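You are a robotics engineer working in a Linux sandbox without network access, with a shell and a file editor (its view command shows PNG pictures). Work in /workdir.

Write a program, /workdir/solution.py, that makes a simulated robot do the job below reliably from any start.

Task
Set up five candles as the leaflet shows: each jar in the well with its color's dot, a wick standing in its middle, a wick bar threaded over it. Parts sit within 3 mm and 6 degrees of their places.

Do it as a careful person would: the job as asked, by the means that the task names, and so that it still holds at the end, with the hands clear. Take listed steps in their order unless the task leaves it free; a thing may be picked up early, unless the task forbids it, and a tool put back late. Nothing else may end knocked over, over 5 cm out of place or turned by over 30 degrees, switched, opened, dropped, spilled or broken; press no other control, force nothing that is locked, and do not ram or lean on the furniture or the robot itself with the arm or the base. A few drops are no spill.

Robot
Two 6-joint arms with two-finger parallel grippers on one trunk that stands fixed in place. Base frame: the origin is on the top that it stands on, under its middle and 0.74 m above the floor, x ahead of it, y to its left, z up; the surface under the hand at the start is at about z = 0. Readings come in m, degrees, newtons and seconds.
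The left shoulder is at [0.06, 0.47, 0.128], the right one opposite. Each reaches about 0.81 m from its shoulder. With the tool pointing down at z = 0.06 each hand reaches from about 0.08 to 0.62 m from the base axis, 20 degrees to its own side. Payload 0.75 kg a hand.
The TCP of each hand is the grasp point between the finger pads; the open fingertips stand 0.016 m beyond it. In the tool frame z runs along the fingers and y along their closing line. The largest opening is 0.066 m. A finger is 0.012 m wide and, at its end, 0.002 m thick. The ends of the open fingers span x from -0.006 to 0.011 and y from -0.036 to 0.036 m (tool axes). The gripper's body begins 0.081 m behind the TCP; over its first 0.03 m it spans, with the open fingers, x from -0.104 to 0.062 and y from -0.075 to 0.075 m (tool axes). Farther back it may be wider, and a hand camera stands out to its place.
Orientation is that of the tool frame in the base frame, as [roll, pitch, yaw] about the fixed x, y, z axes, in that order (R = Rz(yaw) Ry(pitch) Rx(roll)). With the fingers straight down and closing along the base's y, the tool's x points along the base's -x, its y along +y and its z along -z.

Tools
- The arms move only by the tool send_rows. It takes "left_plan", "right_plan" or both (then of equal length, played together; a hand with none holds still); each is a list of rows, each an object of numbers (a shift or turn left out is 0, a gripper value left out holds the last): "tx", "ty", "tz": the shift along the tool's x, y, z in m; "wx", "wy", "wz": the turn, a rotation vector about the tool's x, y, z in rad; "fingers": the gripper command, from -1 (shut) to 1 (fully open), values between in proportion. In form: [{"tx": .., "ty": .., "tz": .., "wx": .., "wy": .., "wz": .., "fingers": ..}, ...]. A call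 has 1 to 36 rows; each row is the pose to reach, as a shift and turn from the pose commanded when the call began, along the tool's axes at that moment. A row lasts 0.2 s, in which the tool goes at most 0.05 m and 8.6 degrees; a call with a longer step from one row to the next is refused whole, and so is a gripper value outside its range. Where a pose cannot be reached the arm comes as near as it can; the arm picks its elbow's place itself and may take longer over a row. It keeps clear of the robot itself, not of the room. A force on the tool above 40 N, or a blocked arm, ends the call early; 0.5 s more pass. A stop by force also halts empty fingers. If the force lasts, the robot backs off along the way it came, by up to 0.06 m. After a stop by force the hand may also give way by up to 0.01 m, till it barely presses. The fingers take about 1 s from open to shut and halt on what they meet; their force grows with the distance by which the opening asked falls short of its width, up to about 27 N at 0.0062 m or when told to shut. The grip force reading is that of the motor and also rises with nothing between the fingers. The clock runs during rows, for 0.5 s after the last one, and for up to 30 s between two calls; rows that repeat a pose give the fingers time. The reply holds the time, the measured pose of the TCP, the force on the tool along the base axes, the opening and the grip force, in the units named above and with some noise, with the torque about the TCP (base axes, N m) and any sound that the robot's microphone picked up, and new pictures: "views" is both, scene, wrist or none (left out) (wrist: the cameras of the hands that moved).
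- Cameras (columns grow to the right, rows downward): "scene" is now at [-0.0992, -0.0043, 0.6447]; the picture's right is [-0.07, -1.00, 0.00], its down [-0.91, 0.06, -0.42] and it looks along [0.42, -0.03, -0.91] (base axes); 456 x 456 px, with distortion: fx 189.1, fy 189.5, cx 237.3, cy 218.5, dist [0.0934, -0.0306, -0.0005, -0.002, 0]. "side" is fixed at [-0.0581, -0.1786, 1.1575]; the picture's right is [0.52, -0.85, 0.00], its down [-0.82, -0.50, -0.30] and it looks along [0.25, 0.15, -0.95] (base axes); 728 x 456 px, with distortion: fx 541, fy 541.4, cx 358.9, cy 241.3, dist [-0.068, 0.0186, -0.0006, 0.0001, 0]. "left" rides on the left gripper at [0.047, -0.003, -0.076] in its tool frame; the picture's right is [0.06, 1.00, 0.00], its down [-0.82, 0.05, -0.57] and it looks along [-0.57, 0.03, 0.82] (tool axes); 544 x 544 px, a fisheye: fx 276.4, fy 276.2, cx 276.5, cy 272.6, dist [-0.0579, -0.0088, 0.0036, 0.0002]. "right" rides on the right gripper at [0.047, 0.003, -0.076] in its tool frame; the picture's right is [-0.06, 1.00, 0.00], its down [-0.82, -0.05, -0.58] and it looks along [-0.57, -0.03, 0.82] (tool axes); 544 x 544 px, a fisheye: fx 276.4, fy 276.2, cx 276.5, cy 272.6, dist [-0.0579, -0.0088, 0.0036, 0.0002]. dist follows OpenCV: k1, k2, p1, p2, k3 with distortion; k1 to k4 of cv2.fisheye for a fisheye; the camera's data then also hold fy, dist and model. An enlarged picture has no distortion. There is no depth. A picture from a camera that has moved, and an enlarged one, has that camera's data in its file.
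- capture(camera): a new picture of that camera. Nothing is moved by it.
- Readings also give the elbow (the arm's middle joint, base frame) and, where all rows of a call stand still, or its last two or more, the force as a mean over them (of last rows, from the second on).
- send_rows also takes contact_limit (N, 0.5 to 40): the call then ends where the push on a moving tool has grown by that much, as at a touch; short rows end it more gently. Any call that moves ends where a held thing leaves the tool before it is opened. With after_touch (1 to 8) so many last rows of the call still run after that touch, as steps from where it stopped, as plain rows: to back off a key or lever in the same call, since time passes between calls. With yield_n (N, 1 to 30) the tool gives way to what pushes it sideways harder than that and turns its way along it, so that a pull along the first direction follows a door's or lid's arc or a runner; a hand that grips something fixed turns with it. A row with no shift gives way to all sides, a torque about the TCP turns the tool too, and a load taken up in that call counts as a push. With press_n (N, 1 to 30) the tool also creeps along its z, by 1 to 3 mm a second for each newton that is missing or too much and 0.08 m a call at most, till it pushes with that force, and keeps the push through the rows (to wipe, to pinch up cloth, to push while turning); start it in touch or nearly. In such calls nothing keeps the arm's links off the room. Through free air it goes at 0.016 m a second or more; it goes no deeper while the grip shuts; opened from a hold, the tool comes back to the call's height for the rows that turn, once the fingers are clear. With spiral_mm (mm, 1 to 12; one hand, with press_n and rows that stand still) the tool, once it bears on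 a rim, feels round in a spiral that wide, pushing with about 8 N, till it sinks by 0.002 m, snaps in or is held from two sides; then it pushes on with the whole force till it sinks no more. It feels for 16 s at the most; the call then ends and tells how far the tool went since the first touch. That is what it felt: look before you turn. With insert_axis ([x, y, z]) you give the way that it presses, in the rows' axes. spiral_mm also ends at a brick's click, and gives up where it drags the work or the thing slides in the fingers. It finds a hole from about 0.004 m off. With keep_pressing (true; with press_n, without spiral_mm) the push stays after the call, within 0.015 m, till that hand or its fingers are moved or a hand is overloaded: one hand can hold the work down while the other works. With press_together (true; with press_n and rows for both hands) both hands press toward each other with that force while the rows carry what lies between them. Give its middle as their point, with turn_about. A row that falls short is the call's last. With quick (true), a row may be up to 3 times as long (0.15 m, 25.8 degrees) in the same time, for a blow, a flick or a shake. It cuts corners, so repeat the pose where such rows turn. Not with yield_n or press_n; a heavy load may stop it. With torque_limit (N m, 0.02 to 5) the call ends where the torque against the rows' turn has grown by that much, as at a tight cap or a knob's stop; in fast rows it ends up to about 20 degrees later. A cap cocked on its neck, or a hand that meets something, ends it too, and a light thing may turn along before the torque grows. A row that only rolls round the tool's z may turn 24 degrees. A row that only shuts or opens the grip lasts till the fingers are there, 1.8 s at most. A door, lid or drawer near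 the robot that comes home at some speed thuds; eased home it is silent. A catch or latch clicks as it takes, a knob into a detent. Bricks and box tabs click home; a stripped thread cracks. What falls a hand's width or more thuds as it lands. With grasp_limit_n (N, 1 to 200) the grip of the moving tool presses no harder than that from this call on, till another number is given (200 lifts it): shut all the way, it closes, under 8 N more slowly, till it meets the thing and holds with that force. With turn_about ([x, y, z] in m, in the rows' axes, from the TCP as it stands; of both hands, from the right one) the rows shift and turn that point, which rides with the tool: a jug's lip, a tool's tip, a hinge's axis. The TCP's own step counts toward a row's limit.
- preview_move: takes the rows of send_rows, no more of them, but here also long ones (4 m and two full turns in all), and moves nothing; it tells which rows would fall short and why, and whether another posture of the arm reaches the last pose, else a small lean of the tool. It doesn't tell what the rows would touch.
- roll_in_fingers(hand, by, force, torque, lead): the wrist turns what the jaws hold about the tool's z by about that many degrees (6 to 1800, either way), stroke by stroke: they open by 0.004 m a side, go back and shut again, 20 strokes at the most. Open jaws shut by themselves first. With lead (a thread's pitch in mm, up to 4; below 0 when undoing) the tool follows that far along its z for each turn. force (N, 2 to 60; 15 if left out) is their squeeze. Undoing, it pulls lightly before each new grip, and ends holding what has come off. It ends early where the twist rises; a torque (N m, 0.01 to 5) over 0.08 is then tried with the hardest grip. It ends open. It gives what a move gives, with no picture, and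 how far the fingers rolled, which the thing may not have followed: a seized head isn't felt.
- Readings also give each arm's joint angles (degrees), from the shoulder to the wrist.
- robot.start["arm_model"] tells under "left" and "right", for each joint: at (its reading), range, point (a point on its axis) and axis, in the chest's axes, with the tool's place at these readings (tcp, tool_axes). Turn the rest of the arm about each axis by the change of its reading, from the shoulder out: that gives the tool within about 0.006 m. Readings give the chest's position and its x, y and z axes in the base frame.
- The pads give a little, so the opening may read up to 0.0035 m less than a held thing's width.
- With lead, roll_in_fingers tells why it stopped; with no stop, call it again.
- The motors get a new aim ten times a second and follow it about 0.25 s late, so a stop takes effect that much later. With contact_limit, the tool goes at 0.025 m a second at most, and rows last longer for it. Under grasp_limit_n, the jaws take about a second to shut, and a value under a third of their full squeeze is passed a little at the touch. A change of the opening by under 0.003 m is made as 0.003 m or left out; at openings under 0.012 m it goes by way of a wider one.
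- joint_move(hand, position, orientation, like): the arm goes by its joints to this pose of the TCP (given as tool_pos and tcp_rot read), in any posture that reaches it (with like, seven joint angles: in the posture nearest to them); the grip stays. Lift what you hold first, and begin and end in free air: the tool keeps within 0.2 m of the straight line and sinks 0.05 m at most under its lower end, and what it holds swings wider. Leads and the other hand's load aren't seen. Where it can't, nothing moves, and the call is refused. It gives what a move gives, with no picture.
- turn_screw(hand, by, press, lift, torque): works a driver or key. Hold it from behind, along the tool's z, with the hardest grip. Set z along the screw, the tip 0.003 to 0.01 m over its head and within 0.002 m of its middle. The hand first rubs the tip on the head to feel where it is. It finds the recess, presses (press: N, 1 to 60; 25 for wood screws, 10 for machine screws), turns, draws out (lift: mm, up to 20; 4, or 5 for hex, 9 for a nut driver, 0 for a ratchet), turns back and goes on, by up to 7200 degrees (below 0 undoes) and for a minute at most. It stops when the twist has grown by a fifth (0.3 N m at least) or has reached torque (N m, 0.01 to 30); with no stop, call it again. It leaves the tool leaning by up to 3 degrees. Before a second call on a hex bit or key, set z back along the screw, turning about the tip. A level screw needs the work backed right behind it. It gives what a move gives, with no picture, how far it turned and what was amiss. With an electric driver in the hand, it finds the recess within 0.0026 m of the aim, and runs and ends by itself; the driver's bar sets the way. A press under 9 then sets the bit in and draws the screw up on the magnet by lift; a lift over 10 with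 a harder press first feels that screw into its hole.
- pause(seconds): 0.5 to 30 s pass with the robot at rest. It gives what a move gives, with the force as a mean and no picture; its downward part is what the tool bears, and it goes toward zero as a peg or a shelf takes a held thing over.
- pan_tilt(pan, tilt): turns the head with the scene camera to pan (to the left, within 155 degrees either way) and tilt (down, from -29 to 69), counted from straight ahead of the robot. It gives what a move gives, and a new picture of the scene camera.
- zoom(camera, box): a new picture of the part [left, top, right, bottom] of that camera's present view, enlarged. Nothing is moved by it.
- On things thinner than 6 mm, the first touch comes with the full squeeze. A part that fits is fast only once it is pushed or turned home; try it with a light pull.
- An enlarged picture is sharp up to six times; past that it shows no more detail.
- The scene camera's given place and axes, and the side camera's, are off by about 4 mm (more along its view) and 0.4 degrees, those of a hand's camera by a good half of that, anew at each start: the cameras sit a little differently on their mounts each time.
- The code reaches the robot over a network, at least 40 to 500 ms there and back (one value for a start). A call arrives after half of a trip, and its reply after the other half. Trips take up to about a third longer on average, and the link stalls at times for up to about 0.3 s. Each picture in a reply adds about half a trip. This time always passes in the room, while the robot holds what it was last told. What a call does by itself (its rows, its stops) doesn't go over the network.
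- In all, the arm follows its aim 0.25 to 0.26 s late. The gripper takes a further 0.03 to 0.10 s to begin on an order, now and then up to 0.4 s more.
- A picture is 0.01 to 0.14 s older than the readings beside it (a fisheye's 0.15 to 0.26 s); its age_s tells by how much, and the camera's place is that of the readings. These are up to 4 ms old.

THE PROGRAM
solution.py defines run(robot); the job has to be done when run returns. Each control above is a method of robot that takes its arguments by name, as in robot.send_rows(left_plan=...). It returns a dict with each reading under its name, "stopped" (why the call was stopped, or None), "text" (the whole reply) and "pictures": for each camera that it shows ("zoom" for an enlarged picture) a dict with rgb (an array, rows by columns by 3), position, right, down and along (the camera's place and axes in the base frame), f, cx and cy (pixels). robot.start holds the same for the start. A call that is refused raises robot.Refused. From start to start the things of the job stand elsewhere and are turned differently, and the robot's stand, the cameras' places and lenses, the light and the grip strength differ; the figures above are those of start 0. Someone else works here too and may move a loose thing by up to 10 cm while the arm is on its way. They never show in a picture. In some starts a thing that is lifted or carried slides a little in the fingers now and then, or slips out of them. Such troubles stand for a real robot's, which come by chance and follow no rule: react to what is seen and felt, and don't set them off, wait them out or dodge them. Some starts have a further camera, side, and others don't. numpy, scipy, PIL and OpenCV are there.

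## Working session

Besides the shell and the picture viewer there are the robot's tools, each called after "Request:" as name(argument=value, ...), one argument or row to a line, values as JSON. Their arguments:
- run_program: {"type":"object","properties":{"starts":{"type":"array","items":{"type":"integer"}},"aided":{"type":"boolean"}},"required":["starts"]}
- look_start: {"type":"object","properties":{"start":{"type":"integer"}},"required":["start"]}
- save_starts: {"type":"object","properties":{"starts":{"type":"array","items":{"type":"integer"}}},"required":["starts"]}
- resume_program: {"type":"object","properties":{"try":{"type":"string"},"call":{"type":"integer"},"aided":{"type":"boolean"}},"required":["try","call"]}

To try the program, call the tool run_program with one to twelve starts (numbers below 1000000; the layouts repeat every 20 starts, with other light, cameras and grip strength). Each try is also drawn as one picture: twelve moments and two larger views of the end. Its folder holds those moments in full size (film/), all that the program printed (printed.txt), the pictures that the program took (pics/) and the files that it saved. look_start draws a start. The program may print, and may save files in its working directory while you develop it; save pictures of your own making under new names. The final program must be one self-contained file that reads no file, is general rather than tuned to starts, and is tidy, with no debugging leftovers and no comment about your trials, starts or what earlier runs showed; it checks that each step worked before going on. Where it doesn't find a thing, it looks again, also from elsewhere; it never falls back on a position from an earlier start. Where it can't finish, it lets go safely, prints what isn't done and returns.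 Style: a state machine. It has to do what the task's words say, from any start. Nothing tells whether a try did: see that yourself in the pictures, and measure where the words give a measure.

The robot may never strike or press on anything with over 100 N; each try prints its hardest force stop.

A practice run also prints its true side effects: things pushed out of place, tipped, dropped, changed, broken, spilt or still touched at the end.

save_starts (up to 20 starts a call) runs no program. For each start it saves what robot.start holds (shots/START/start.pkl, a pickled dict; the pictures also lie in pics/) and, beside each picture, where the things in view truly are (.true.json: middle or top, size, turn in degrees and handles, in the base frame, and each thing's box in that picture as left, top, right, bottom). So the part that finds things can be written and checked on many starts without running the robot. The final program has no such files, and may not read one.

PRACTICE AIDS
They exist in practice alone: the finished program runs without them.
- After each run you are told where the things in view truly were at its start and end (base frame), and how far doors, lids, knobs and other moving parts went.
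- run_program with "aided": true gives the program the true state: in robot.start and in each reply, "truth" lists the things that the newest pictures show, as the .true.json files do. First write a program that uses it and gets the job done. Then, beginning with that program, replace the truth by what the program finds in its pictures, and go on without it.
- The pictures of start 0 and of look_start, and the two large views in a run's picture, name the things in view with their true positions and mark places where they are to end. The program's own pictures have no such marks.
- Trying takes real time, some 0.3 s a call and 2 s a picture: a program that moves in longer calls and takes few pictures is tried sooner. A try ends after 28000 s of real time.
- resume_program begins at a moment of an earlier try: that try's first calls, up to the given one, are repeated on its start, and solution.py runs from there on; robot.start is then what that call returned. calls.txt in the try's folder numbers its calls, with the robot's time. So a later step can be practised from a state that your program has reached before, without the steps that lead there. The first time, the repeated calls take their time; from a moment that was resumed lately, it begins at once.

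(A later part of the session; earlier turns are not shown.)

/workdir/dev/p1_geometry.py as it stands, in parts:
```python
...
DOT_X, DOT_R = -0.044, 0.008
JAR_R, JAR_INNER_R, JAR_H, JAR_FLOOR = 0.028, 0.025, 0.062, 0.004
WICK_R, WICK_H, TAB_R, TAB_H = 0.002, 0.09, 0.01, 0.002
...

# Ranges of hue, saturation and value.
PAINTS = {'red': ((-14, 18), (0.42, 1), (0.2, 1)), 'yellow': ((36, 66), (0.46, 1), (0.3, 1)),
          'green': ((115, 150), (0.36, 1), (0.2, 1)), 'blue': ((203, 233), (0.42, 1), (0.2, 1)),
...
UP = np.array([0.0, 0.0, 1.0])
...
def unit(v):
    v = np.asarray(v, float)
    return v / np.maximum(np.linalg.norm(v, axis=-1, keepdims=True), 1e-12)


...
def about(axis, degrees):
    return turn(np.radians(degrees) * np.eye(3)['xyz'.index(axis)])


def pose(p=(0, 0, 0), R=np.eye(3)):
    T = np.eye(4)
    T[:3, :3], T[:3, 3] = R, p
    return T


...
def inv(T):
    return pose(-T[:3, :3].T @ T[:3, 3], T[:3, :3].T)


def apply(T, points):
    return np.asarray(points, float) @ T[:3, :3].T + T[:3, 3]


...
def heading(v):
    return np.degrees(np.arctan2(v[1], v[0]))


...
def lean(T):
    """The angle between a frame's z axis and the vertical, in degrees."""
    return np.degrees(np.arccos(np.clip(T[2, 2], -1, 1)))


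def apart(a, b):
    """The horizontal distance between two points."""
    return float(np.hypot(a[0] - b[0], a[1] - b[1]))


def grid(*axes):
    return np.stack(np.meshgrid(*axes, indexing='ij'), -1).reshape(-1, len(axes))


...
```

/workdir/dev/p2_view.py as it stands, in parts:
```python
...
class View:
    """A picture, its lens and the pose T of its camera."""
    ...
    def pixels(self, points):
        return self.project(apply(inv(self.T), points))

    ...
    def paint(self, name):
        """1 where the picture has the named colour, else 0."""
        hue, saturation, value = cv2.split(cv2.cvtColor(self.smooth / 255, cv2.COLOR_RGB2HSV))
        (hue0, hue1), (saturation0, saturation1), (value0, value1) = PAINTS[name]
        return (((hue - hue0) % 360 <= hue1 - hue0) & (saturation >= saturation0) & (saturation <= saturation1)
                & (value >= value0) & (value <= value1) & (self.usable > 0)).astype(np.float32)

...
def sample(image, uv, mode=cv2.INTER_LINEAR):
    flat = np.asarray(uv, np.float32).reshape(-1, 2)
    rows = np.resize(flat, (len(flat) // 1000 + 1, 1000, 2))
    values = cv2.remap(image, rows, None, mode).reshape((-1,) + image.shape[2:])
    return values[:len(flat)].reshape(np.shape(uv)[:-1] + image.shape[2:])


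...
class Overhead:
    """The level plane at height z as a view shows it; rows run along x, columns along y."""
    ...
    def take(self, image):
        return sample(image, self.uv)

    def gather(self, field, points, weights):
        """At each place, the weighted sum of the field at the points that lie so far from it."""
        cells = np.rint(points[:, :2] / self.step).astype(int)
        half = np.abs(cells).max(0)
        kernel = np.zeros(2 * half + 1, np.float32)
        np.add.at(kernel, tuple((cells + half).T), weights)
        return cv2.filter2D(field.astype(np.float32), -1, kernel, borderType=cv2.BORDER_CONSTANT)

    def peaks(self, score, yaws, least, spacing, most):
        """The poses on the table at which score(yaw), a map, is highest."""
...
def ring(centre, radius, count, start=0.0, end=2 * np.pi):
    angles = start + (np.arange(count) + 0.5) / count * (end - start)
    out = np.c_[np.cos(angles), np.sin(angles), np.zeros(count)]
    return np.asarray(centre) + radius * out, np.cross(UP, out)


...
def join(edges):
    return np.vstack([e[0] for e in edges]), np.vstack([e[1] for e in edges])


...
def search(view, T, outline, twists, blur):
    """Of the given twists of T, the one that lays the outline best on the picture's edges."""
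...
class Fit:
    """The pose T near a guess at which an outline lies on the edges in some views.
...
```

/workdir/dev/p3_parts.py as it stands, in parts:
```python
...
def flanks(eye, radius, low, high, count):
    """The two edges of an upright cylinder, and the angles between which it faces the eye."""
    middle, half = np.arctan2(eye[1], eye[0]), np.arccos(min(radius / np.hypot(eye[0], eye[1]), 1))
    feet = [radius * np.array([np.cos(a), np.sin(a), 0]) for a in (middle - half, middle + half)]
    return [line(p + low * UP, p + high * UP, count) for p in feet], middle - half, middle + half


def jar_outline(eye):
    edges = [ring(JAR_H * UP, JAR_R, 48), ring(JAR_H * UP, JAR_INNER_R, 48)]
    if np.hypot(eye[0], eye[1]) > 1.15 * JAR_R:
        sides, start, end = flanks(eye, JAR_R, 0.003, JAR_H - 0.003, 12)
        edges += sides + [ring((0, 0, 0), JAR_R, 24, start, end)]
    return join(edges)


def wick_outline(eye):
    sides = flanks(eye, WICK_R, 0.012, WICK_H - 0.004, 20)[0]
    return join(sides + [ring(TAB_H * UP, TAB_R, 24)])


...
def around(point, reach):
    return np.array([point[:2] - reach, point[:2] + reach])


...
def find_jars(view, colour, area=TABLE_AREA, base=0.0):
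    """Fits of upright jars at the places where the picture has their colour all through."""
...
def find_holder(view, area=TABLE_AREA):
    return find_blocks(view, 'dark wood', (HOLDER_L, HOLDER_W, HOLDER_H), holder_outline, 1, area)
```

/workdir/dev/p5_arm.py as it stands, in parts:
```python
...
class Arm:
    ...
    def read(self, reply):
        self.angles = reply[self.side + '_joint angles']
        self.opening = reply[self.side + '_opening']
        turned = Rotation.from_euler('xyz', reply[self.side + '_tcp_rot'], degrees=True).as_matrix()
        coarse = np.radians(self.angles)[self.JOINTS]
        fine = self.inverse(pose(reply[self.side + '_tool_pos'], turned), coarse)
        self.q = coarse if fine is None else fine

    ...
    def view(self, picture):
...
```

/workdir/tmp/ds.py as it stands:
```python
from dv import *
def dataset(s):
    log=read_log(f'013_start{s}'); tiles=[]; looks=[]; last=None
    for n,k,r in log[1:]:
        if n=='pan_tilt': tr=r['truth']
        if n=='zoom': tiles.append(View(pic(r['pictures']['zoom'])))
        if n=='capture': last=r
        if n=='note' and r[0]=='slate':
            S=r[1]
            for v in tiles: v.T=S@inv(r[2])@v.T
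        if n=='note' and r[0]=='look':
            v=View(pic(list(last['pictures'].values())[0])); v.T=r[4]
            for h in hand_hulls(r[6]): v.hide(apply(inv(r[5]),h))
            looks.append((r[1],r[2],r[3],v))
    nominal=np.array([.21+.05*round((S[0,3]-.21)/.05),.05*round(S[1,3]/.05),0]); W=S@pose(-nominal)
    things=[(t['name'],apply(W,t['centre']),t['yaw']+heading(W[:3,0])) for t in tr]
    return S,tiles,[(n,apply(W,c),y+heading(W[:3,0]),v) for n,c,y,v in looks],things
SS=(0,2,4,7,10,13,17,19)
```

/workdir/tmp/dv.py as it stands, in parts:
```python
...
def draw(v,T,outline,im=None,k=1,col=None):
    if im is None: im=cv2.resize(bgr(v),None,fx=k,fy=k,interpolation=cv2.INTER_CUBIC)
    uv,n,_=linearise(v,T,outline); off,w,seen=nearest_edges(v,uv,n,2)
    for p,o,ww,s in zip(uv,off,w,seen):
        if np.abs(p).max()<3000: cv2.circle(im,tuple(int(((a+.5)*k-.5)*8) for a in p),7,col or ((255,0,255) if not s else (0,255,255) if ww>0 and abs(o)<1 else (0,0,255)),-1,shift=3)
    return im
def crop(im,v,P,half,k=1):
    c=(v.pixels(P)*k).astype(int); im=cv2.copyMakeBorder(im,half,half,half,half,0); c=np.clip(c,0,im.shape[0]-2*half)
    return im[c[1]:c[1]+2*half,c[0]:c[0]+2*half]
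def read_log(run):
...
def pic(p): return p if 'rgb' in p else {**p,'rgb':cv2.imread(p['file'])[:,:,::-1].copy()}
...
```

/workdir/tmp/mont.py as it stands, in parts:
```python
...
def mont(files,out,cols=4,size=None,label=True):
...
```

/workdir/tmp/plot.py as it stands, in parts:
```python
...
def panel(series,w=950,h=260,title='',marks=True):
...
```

View /workdir/tmp/a.png

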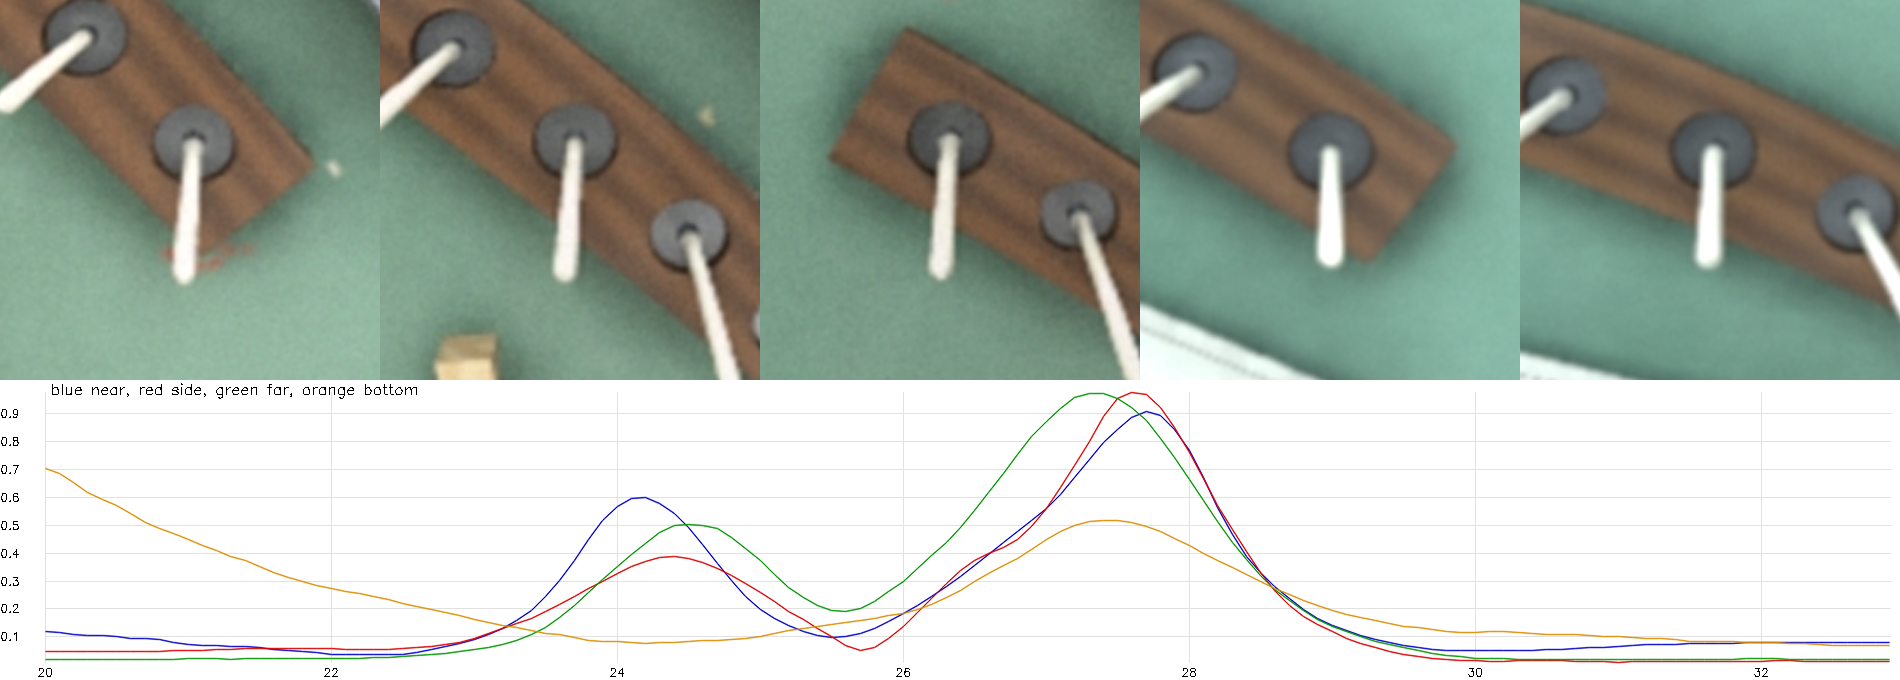

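```bash
cd /workdir/dev; python3 - <<'E'
s=open('p1_geometry.py').read()
s=s.replace("JAR_R, JAR_INNER_R, JAR_H, JAR_FLOOR = 0.028, 0.025, 0.062, 0.004","JAR_R, JAR_INNER_R, JAR_H, JAR_FLOOR = 0.0278, 0.0246, 0.062, 0.004")
s=s.replace("\n# Ranges of hue","LEAFLET_L, LEAFLET_W, LEAFLET_H = 0.21, 0.097, 0.265\n\n# Ranges of hue")
open('p1_geometry.py','w').write(s)
s=open('p3_parts.py').read()
s=s.replace("edges = [ring(JAR_H * UP, JAR_R, 48), ring(JAR_H * UP, JAR_INNER_R, 48)]","edges = [ring((JAR_H - 0.001) * UP, radius, 48) for radius in (JAR_R, JAR_INNER_R)]")
s=s.replace("[ring((0, 0, 0), JAR_R, 24, start, end)]","[ring(0.001 * UP, JAR_R, 24, start, end)]")
s=s.replace('''    sides = flanks(eye, WICK_R, 0.012, WICK_H - 0.004, 20)[0]
    return join(sides + [ring(TAB_H * UP, TAB_R, 24)])
''','''    tip = (WICK_H - WICK_R) * UP
    across = unit(np.cross(UP, eye - tip))
    facing = np.column_stack([across, unit(np.cross(eye - tip, across)), unit(eye - tip)])
    points, tangents = ring((0, 0, 0), WICK_R, 10, 0, np.pi)
    edges = [(tip + points @ facing.T, tangents @ facing.T)]
    if np.hypot(eye[0], eye[1]) > 0.012:
        edges += flanks(eye, WICK_R, 0.014, WICK_H - 0.004, 16)[0]
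    behind = np.arctan2(-eye[1], -eye[0])
    return join(edges + [ring(TAB_H * UP, TAB_R, 24, behind + 0.45, behind + 2 * np.pi - 0.45)])
''')
s+='''def whiteness(view, T):
    """How much of the top of a wick's stem looks white."""
    uv = view.pixels(apply(T, np.linspace(WICK_H - 0.03, WICK_H - 0.003, 12)[:, None] * UP))
    colours = sample(view.rgb, uv)
    return np.mean((colours.min(1) > 150) & (colours[:, 0] > 0.9 * colours.max(1)) & (colours[:, 2] > 0.75 * colours.max(1)))


def find_wick(view, guess, reach=0.008):
    shifts = np.arange(-reach, reach + 1e-4, 0.0005)
    start = search(view, guess, wick_outline, grid(shifts, shifts, [0], [0], [0], [0]), 1.2)
    return Fit([view], guess, wick_outline, [0.01, 0.01, 0.001, 0.02, 0.02, 1e-4], (3, 3, 2, 2), start)


def find_leaflets(view):
    """Poses of the standing leaflets, from the white foot of their front."""
    plane = Overhead(view, 0, 0.004)
    white, table = plane.take(view.paint('white')), plane.take(view.paint('table'))
    along, ends = np.arange(-LEAFLET_L, LEAFLET_L, 0.002), np.r_[-0.24:-0.218:0.002, 0.22:0.242:0.002]
    strips = [(white, grid([0.004, 0.008], along, [0]), 0.5), (table, grid([-0.012, -0.008], along, [0]), 0.5),
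              (white, grid([0.004, 0.008], ends, [0]), -0.2)]

    def score(yaw):
        return sum(plane.gather(field, points @ about('z', yaw).T, weight / len(points)) for field, points, weight in strips)

    return [T @ pose((LEAFLET_W, 0, 0)) for T in plane.peaks(score, range(-30, 31), 0.62, 0.3, 2)]


'''
open('p3_parts.py','w').write(s)
E
cd ../tmp; cat > t6.py <<'E'
from ds import *
from plot import *
ims=[]; W=[];Tb=[]; u=np.arange(-.004,.004,.00005); r=np.arange(.007,.014,.0001)
for s in SS:
    S,tiles,looks,things=dataset(s); out=[]
    log=read_log(f'013_start{s}'); wide=View(pic([r for n,k,r in log if n=='pan_tilt'][0]['pictures']['scene']))
    print(s,[(T[:2,3].round(3),round(heading(T[:3,0]))) for v in(wide,tiles[2]) for T in find_leaflets(v)],[(c[:2].round(3),round(y)) for n,c,y in things if 'leaf' in n],end=' ')
    H=max([f for v in tiles for f in find_holder(v)],key=lambda f:f.quality)
    print([round(max(whiteness(v,H.T@pose((k*.04,0,.006))) for v in tiles),1) for k in range(-2,3)],end=' ')
    for n,c,y,v in looks:
        if 'jar' in n:
            f=find_jars(v,n.split()[0],around(c,.12))[0]; out.append(f'{n[0]}{f.T[2,3]*1000:.1f}/{f.quality:.2f}')
        if 'waxed' not in n: continue
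        f=find_wick(v,pose(c-.045*UP)); out.append(f'w{apart(f.T[:3,3],c)*1000:.1f},{f.T[2,3]*1000:.1f},{lean(f.T):.1f}/{f.quality:.2f}')
        if len(ims)<5 and s in (0,4,13): ims.append(crop(draw(v,f.T,wick_outline,k=4),v,c+.01*UP,190,4))
        e=apply(inv(f.T),v.T[:3,3]); a=unit(np.cross(UP,e)); P=u[:,None,None]*a+np.linspace(.06,.082,12)[None,:,None]*UP
        g=np.linalg.norm(np.gradient(sample(v.rgb,v.pixels(apply(f.T,P))).mean(1),axis=0),axis=1); W.append(g/g.max())
        angs=np.arctan2(e[1],e[0])+np.linspace(-2,2,30); P=r[:,None,None]*np.c_[np.cos(angs),np.sin(angs),0*angs][None]+TAB_H*UP
        Tb.append(sample(v.rgb,v.pixels(apply(f.T,P))).mean(1))
    print(' '.join(out).replace('/0.','/'))
Tb=np.mean(Tb,0)
p=np.hstack([panel([(u*1000,np.mean(W,0))],w=950,h=250,marks=False),panel([(r*1000,Tb[:,k]) for k in(2,0,1)],w=950,h=250,marks=False)])
mont(ims,'a.png',5,380); cv2.imwrite('a.png',np.vstack([cv2.imread('a.png'),p]))
E
python3 t6.py | sed 's/array//g; s/np.float64//g'
```

```text
0 [(([ 0.57, -0.43]), -2), (([ 0.59, -0.13]), -7), (([ 0.56, -0.42]), -2)] [] [(1.0), (1.0), (1.0), (1.0), (1.0)] g0.4/80 b-0.9/94 p-3.2/94 r-1.4/78 w0.5,5.6,0.5/98 y-1.1/81 w0.5,5.6,0.4/1.00 w2.1,5.8,0.3/92
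2 [(([ 0.61, -0.38]), -2), (([ 0.6 , -0.38]), -2)] [] [(1.0), (1.0), (1.0), (1.0), (1.0)] g0.6/92 b-0.1/92 p-0.2/90 r1.4/79 w0.2,5.8,0.1/95 y-0.1/92 w0.2,5.8,0.4/97 w0.9,5.8,0.1/92
4 [(([ 0.58, -0.46]), -2), (([ 0.57, -0.44]), -2)] [] [(1.0), (1.0), (1.0), (1.0), (1.0)] g0.3/96 b-0.9/96 p-0.9/99 r-0.2/97 w1.3,5.9,0.3/95 y-0.2/90 w1.1,5.8,0.4/91 w1.9,6.0,0.4/91
7 [(([ 0.61, -0.41]), 2), (([ 0.61, -0.41]), 2)] [] [(1.0), (1.0), (1.0), (1.0), (1.0)] g-0.2/94 b-0.7/94 p-1.0/91 r-0.8/85 w1.5,5.7,0.5/92 y-0.5/77 w1.9,5.8,0.4/92 w2.3,5.7,0.5/97
10 [(([ 0.62, -0.48]), -8), (([0.62, 0.35]), 0), (([ 0.62, -0.47]), -8)] [] [(1.0), (1.0), (1.0), (1.0), (1.0)] p0.9/94 r-1.3/83 w0.7,5.8,0.3/98 y-0.6/94 g0.1/68 w1.2,5.8,0.2/91 b0.1/96 w1.1,5.8,0.5/89
13 [(([ 0.62, -0.42]), 0), (([ 0.62, -0.42]), 0)] [] [(1.0), (1.0), (1.0), (1.0), (1.0)] g-0.3/93 b-0.5/92 p-0.7/91 r-0.1/94 w1.6,5.6,0.3/98 y-1.6/84 w1.7,5.8,0.5/91 w2.3,5.9,0.2/94
17 [(([ 0.58, -0.46]), 0), (([ 0.58, -0.46]), 1)] [] [(1.0), (1.0), (1.0), (1.0), (1.0)] g-0.2/92 b-0.0/95 p-0.4/96 r-2.0/81 w1.5,5.8,0.1/97 y-0.6/97 w1.5,5.8,0.2/91 w1.0,5.8,0.6/91
19 [(([ 0.55, -0.39]), -9), (([ 0.54, -0.39]), -9)] [] [(1.0), (1.0), (1.0), (1.0), (1.0)] g-0.2/97 b-0.2/93 p0.4/96 r-0.2/93 w0.2,5.6,0.4/1.00 y-0.4/96 w0.5,5.7,0.3/95 w0.9,5.7,0.3/95
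```

View /workdir/tmp/a.png

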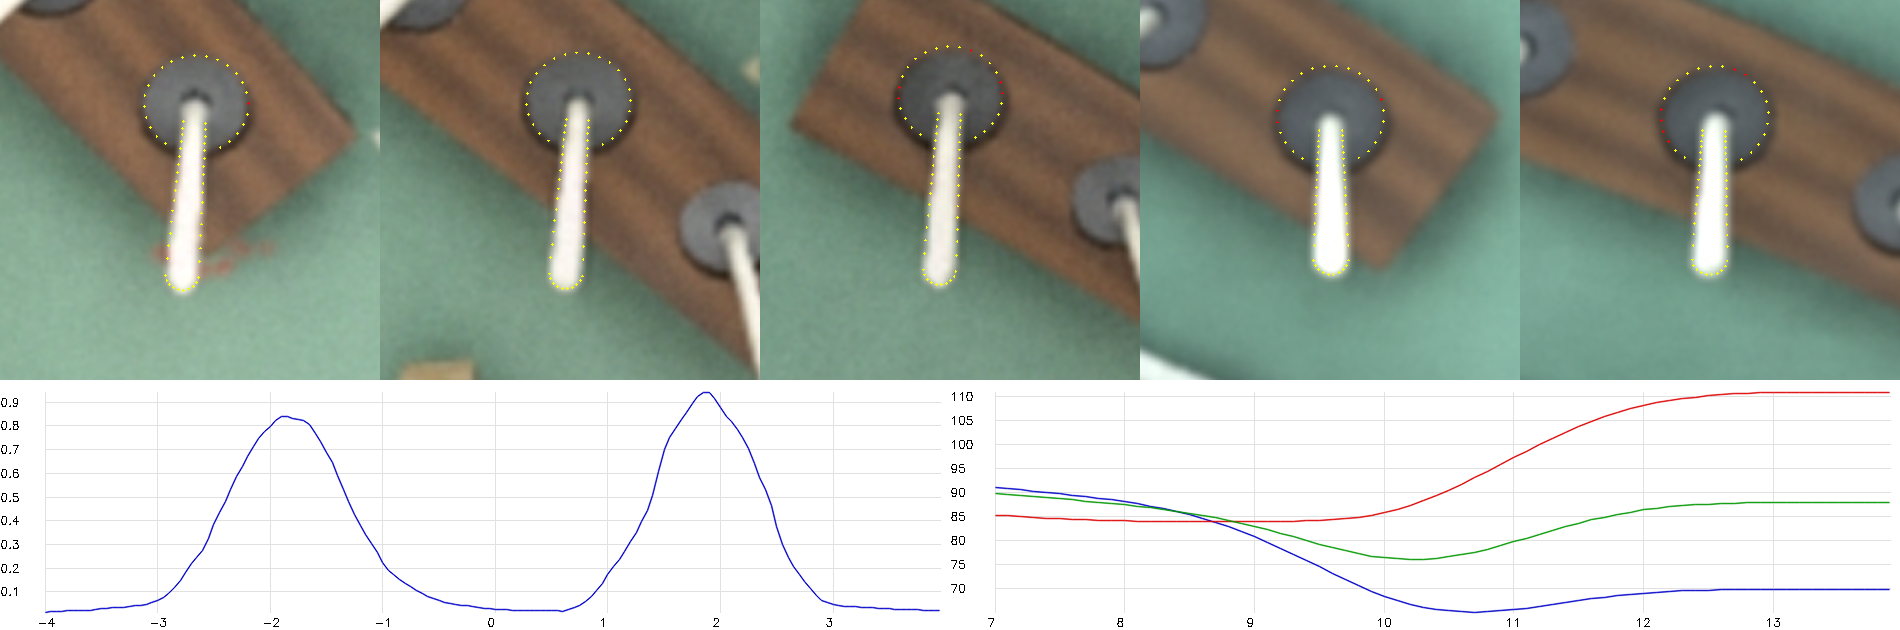

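```bash
cd /workdir && ls dev tmp runs | head -100 && wc -l dev/*.py && cat dev/p1_geometry.py
```

```text
dev:
arm0.py
base.py
build.sh
g.py
kin.py
p1_geometry.py
p2_view.py
p3_parts.py
p4_hand.py
p5_arm.py
rec.py
v0.py
x_exp.py

runs:
002_start3
003_start0
004_start0
005_start0
005_start1
005_start19
006_start0
006_start1
006_start12
006_start19
006_start6
006_start8
007_start0
007_start1
008_start0
009_start0
010_start0
011_start0
012_start3
013_start0
013_start10
013_start13
013_start17
013_start19
013_start2
013_start4
013_start7

tmp:
a.png
b.png
ds.py
dv.py
m1.py
m10.py
m11.py
m2.py
m3.py
m4.py
m5.py
m6.py
m7.py
m8.py
m9.py
mont.py
plot.py
pnp.pkl
sc0.png
sc1.png
sc2.png
sc3.png
t1.py
t2.py
t3.py
t4.py
t5.py
t6.py
truth.py
util.py
   58 dev/arm0.py
   49 dev/base.py
   27 dev/g.py
   57 dev/kin.py
  100 dev/p1_geometry.py
  191 dev/p2_view.py
  154 dev/p3_parts.py
   37 dev/p4_hand.py
  210 dev/p5_arm.py
   22 dev/rec.py
  124 dev/v0.py
   51 dev/x_exp.py
 1080 total
"""Sets up five candles: the jars in their wells, a wick in each jar, a bar over each wick."""
import cv2
import numpy as np
from scipy.spatial.transform import Rotation

# Sizes of the parts, in metres.
SLATE_TOP, SLATE_NEAR, SLATE_FAR, SLATE_HALF = 0.018, -0.058, 0.046, 0.21
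WELL_R, WELL_PITCH, WELL_FLOOR = 0.02865, 0.082, 0.008
DOT_X, DOT_R = -0.044, 0.008
JAR_R, JAR_INNER_R, JAR_H, JAR_FLOOR = 0.0278, 0.0246, 0.062, 0.004
WICK_R, WICK_H, TAB_R, TAB_H = 0.002, 0.09, 0.01, 0.002
HOLDER_L, HOLDER_W, HOLDER_H, HOLDER_PITCH, HOLDER_FLOOR = 0.105, 0.02, 0.012, 0.04, 0.006
BAR_L, BAR_W, BAR_H, BAR_FOOT, HOLE_R = 0.038, 0.008, 0.016, 0.006, 0.0029
LEAFLET_L, LEAFLET_W, LEAFLET_H = 0.21, 0.097, 0.265

# Ranges of hue, saturation and value.
PAINTS = {'red': ((-14, 18), (0.42, 1), (0.2, 1)), 'yellow': ((36, 66), (0.46, 1), (0.3, 1)),
          'green': ((115, 150), (0.36, 1), (0.2, 1)), 'blue': ((203, 233), (0.42, 1), (0.2, 1)),
          'purple': ((238, 290), (0.3, 1), (0.2, 1)), 'light wood': ((26, 68), (0.09, 0.46), (0.62, 1)),
          'dark wood': ((12, 40), (0.2, 0.6), (0.2, 0.62)), 'white': ((0, 360), (0, 0.14), (0.74, 1)),
          'table': ((125, 178), (0.1, 0.36), (0.3, 1))}
COLOURS = ('red', 'yellow', 'green', 'blue', 'purple')

TABLE_AREA = np.array([(-0.06, -0.76), (0.70, 0.56)])
UP = np.array([0.0, 0.0, 1.0])
DOWN = np.diag([-1.0, 1.0, -1.0])


# ---------------------------------------------------------------- geometry

def unit(v):
    v = np.asarray(v, float)
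    return v / np.maximum(np.linalg.norm(v, axis=-1, keepdims=True), 1e-12)


def turn(vector):
    return cv2.Rodrigues(np.asarray(vector, float))[0]


def turn_of(R):
    return Rotation.from_matrix(R).as_rotvec()


def about(axis, degrees):
    return turn(np.radians(degrees) * np.eye(3)['xyz'.index(axis)])


def pose(p=(0, 0, 0), R=np.eye(3)):
    T = np.eye(4)
    T[:3, :3], T[:3, 3] = R, p
    return T


def twist(x):
    return pose(x[:3], turn(x[3:]))


def twist_of(T):
    return np.r_[T[:3, 3], turn_of(T[:3, :3])]


def inv(T):
    return pose(-T[:3, :3].T @ T[:3, 3], T[:3, :3].T)


def apply(T, points):
    return np.asarray(points, float) @ T[:3, :3].T + T[:3, 3]


def raised(T, height):
    return pose((0, 0, height)) @ T


def heading(v):
    return np.degrees(np.arctan2(v[1], v[0]))


def wrap(degrees, period=360):
    return (degrees + period / 2) % period - period / 2


def lean(T):
    """The angle between a frame's z axis and the vertical, in degrees."""
    return np.degrees(np.arccos(np.clip(T[2, 2], -1, 1)))


def apart(a, b):
    """The horizontal distance between two points."""
    return float(np.hypot(a[0] - b[0], a[1] - b[1]))


def grid(*axes):
    return np.stack(np.meshgrid(*axes, indexing='ij'), -1).reshape(-1, len(axes))


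def tool_pose(p, yaw=0.0, tilt=0.0):
    """Fingers down and leaning by tilt toward the heading yaw, the camera behind them."""
    return pose(p, about('z', yaw) @ about('y', -tilt) @ DOWN)
```

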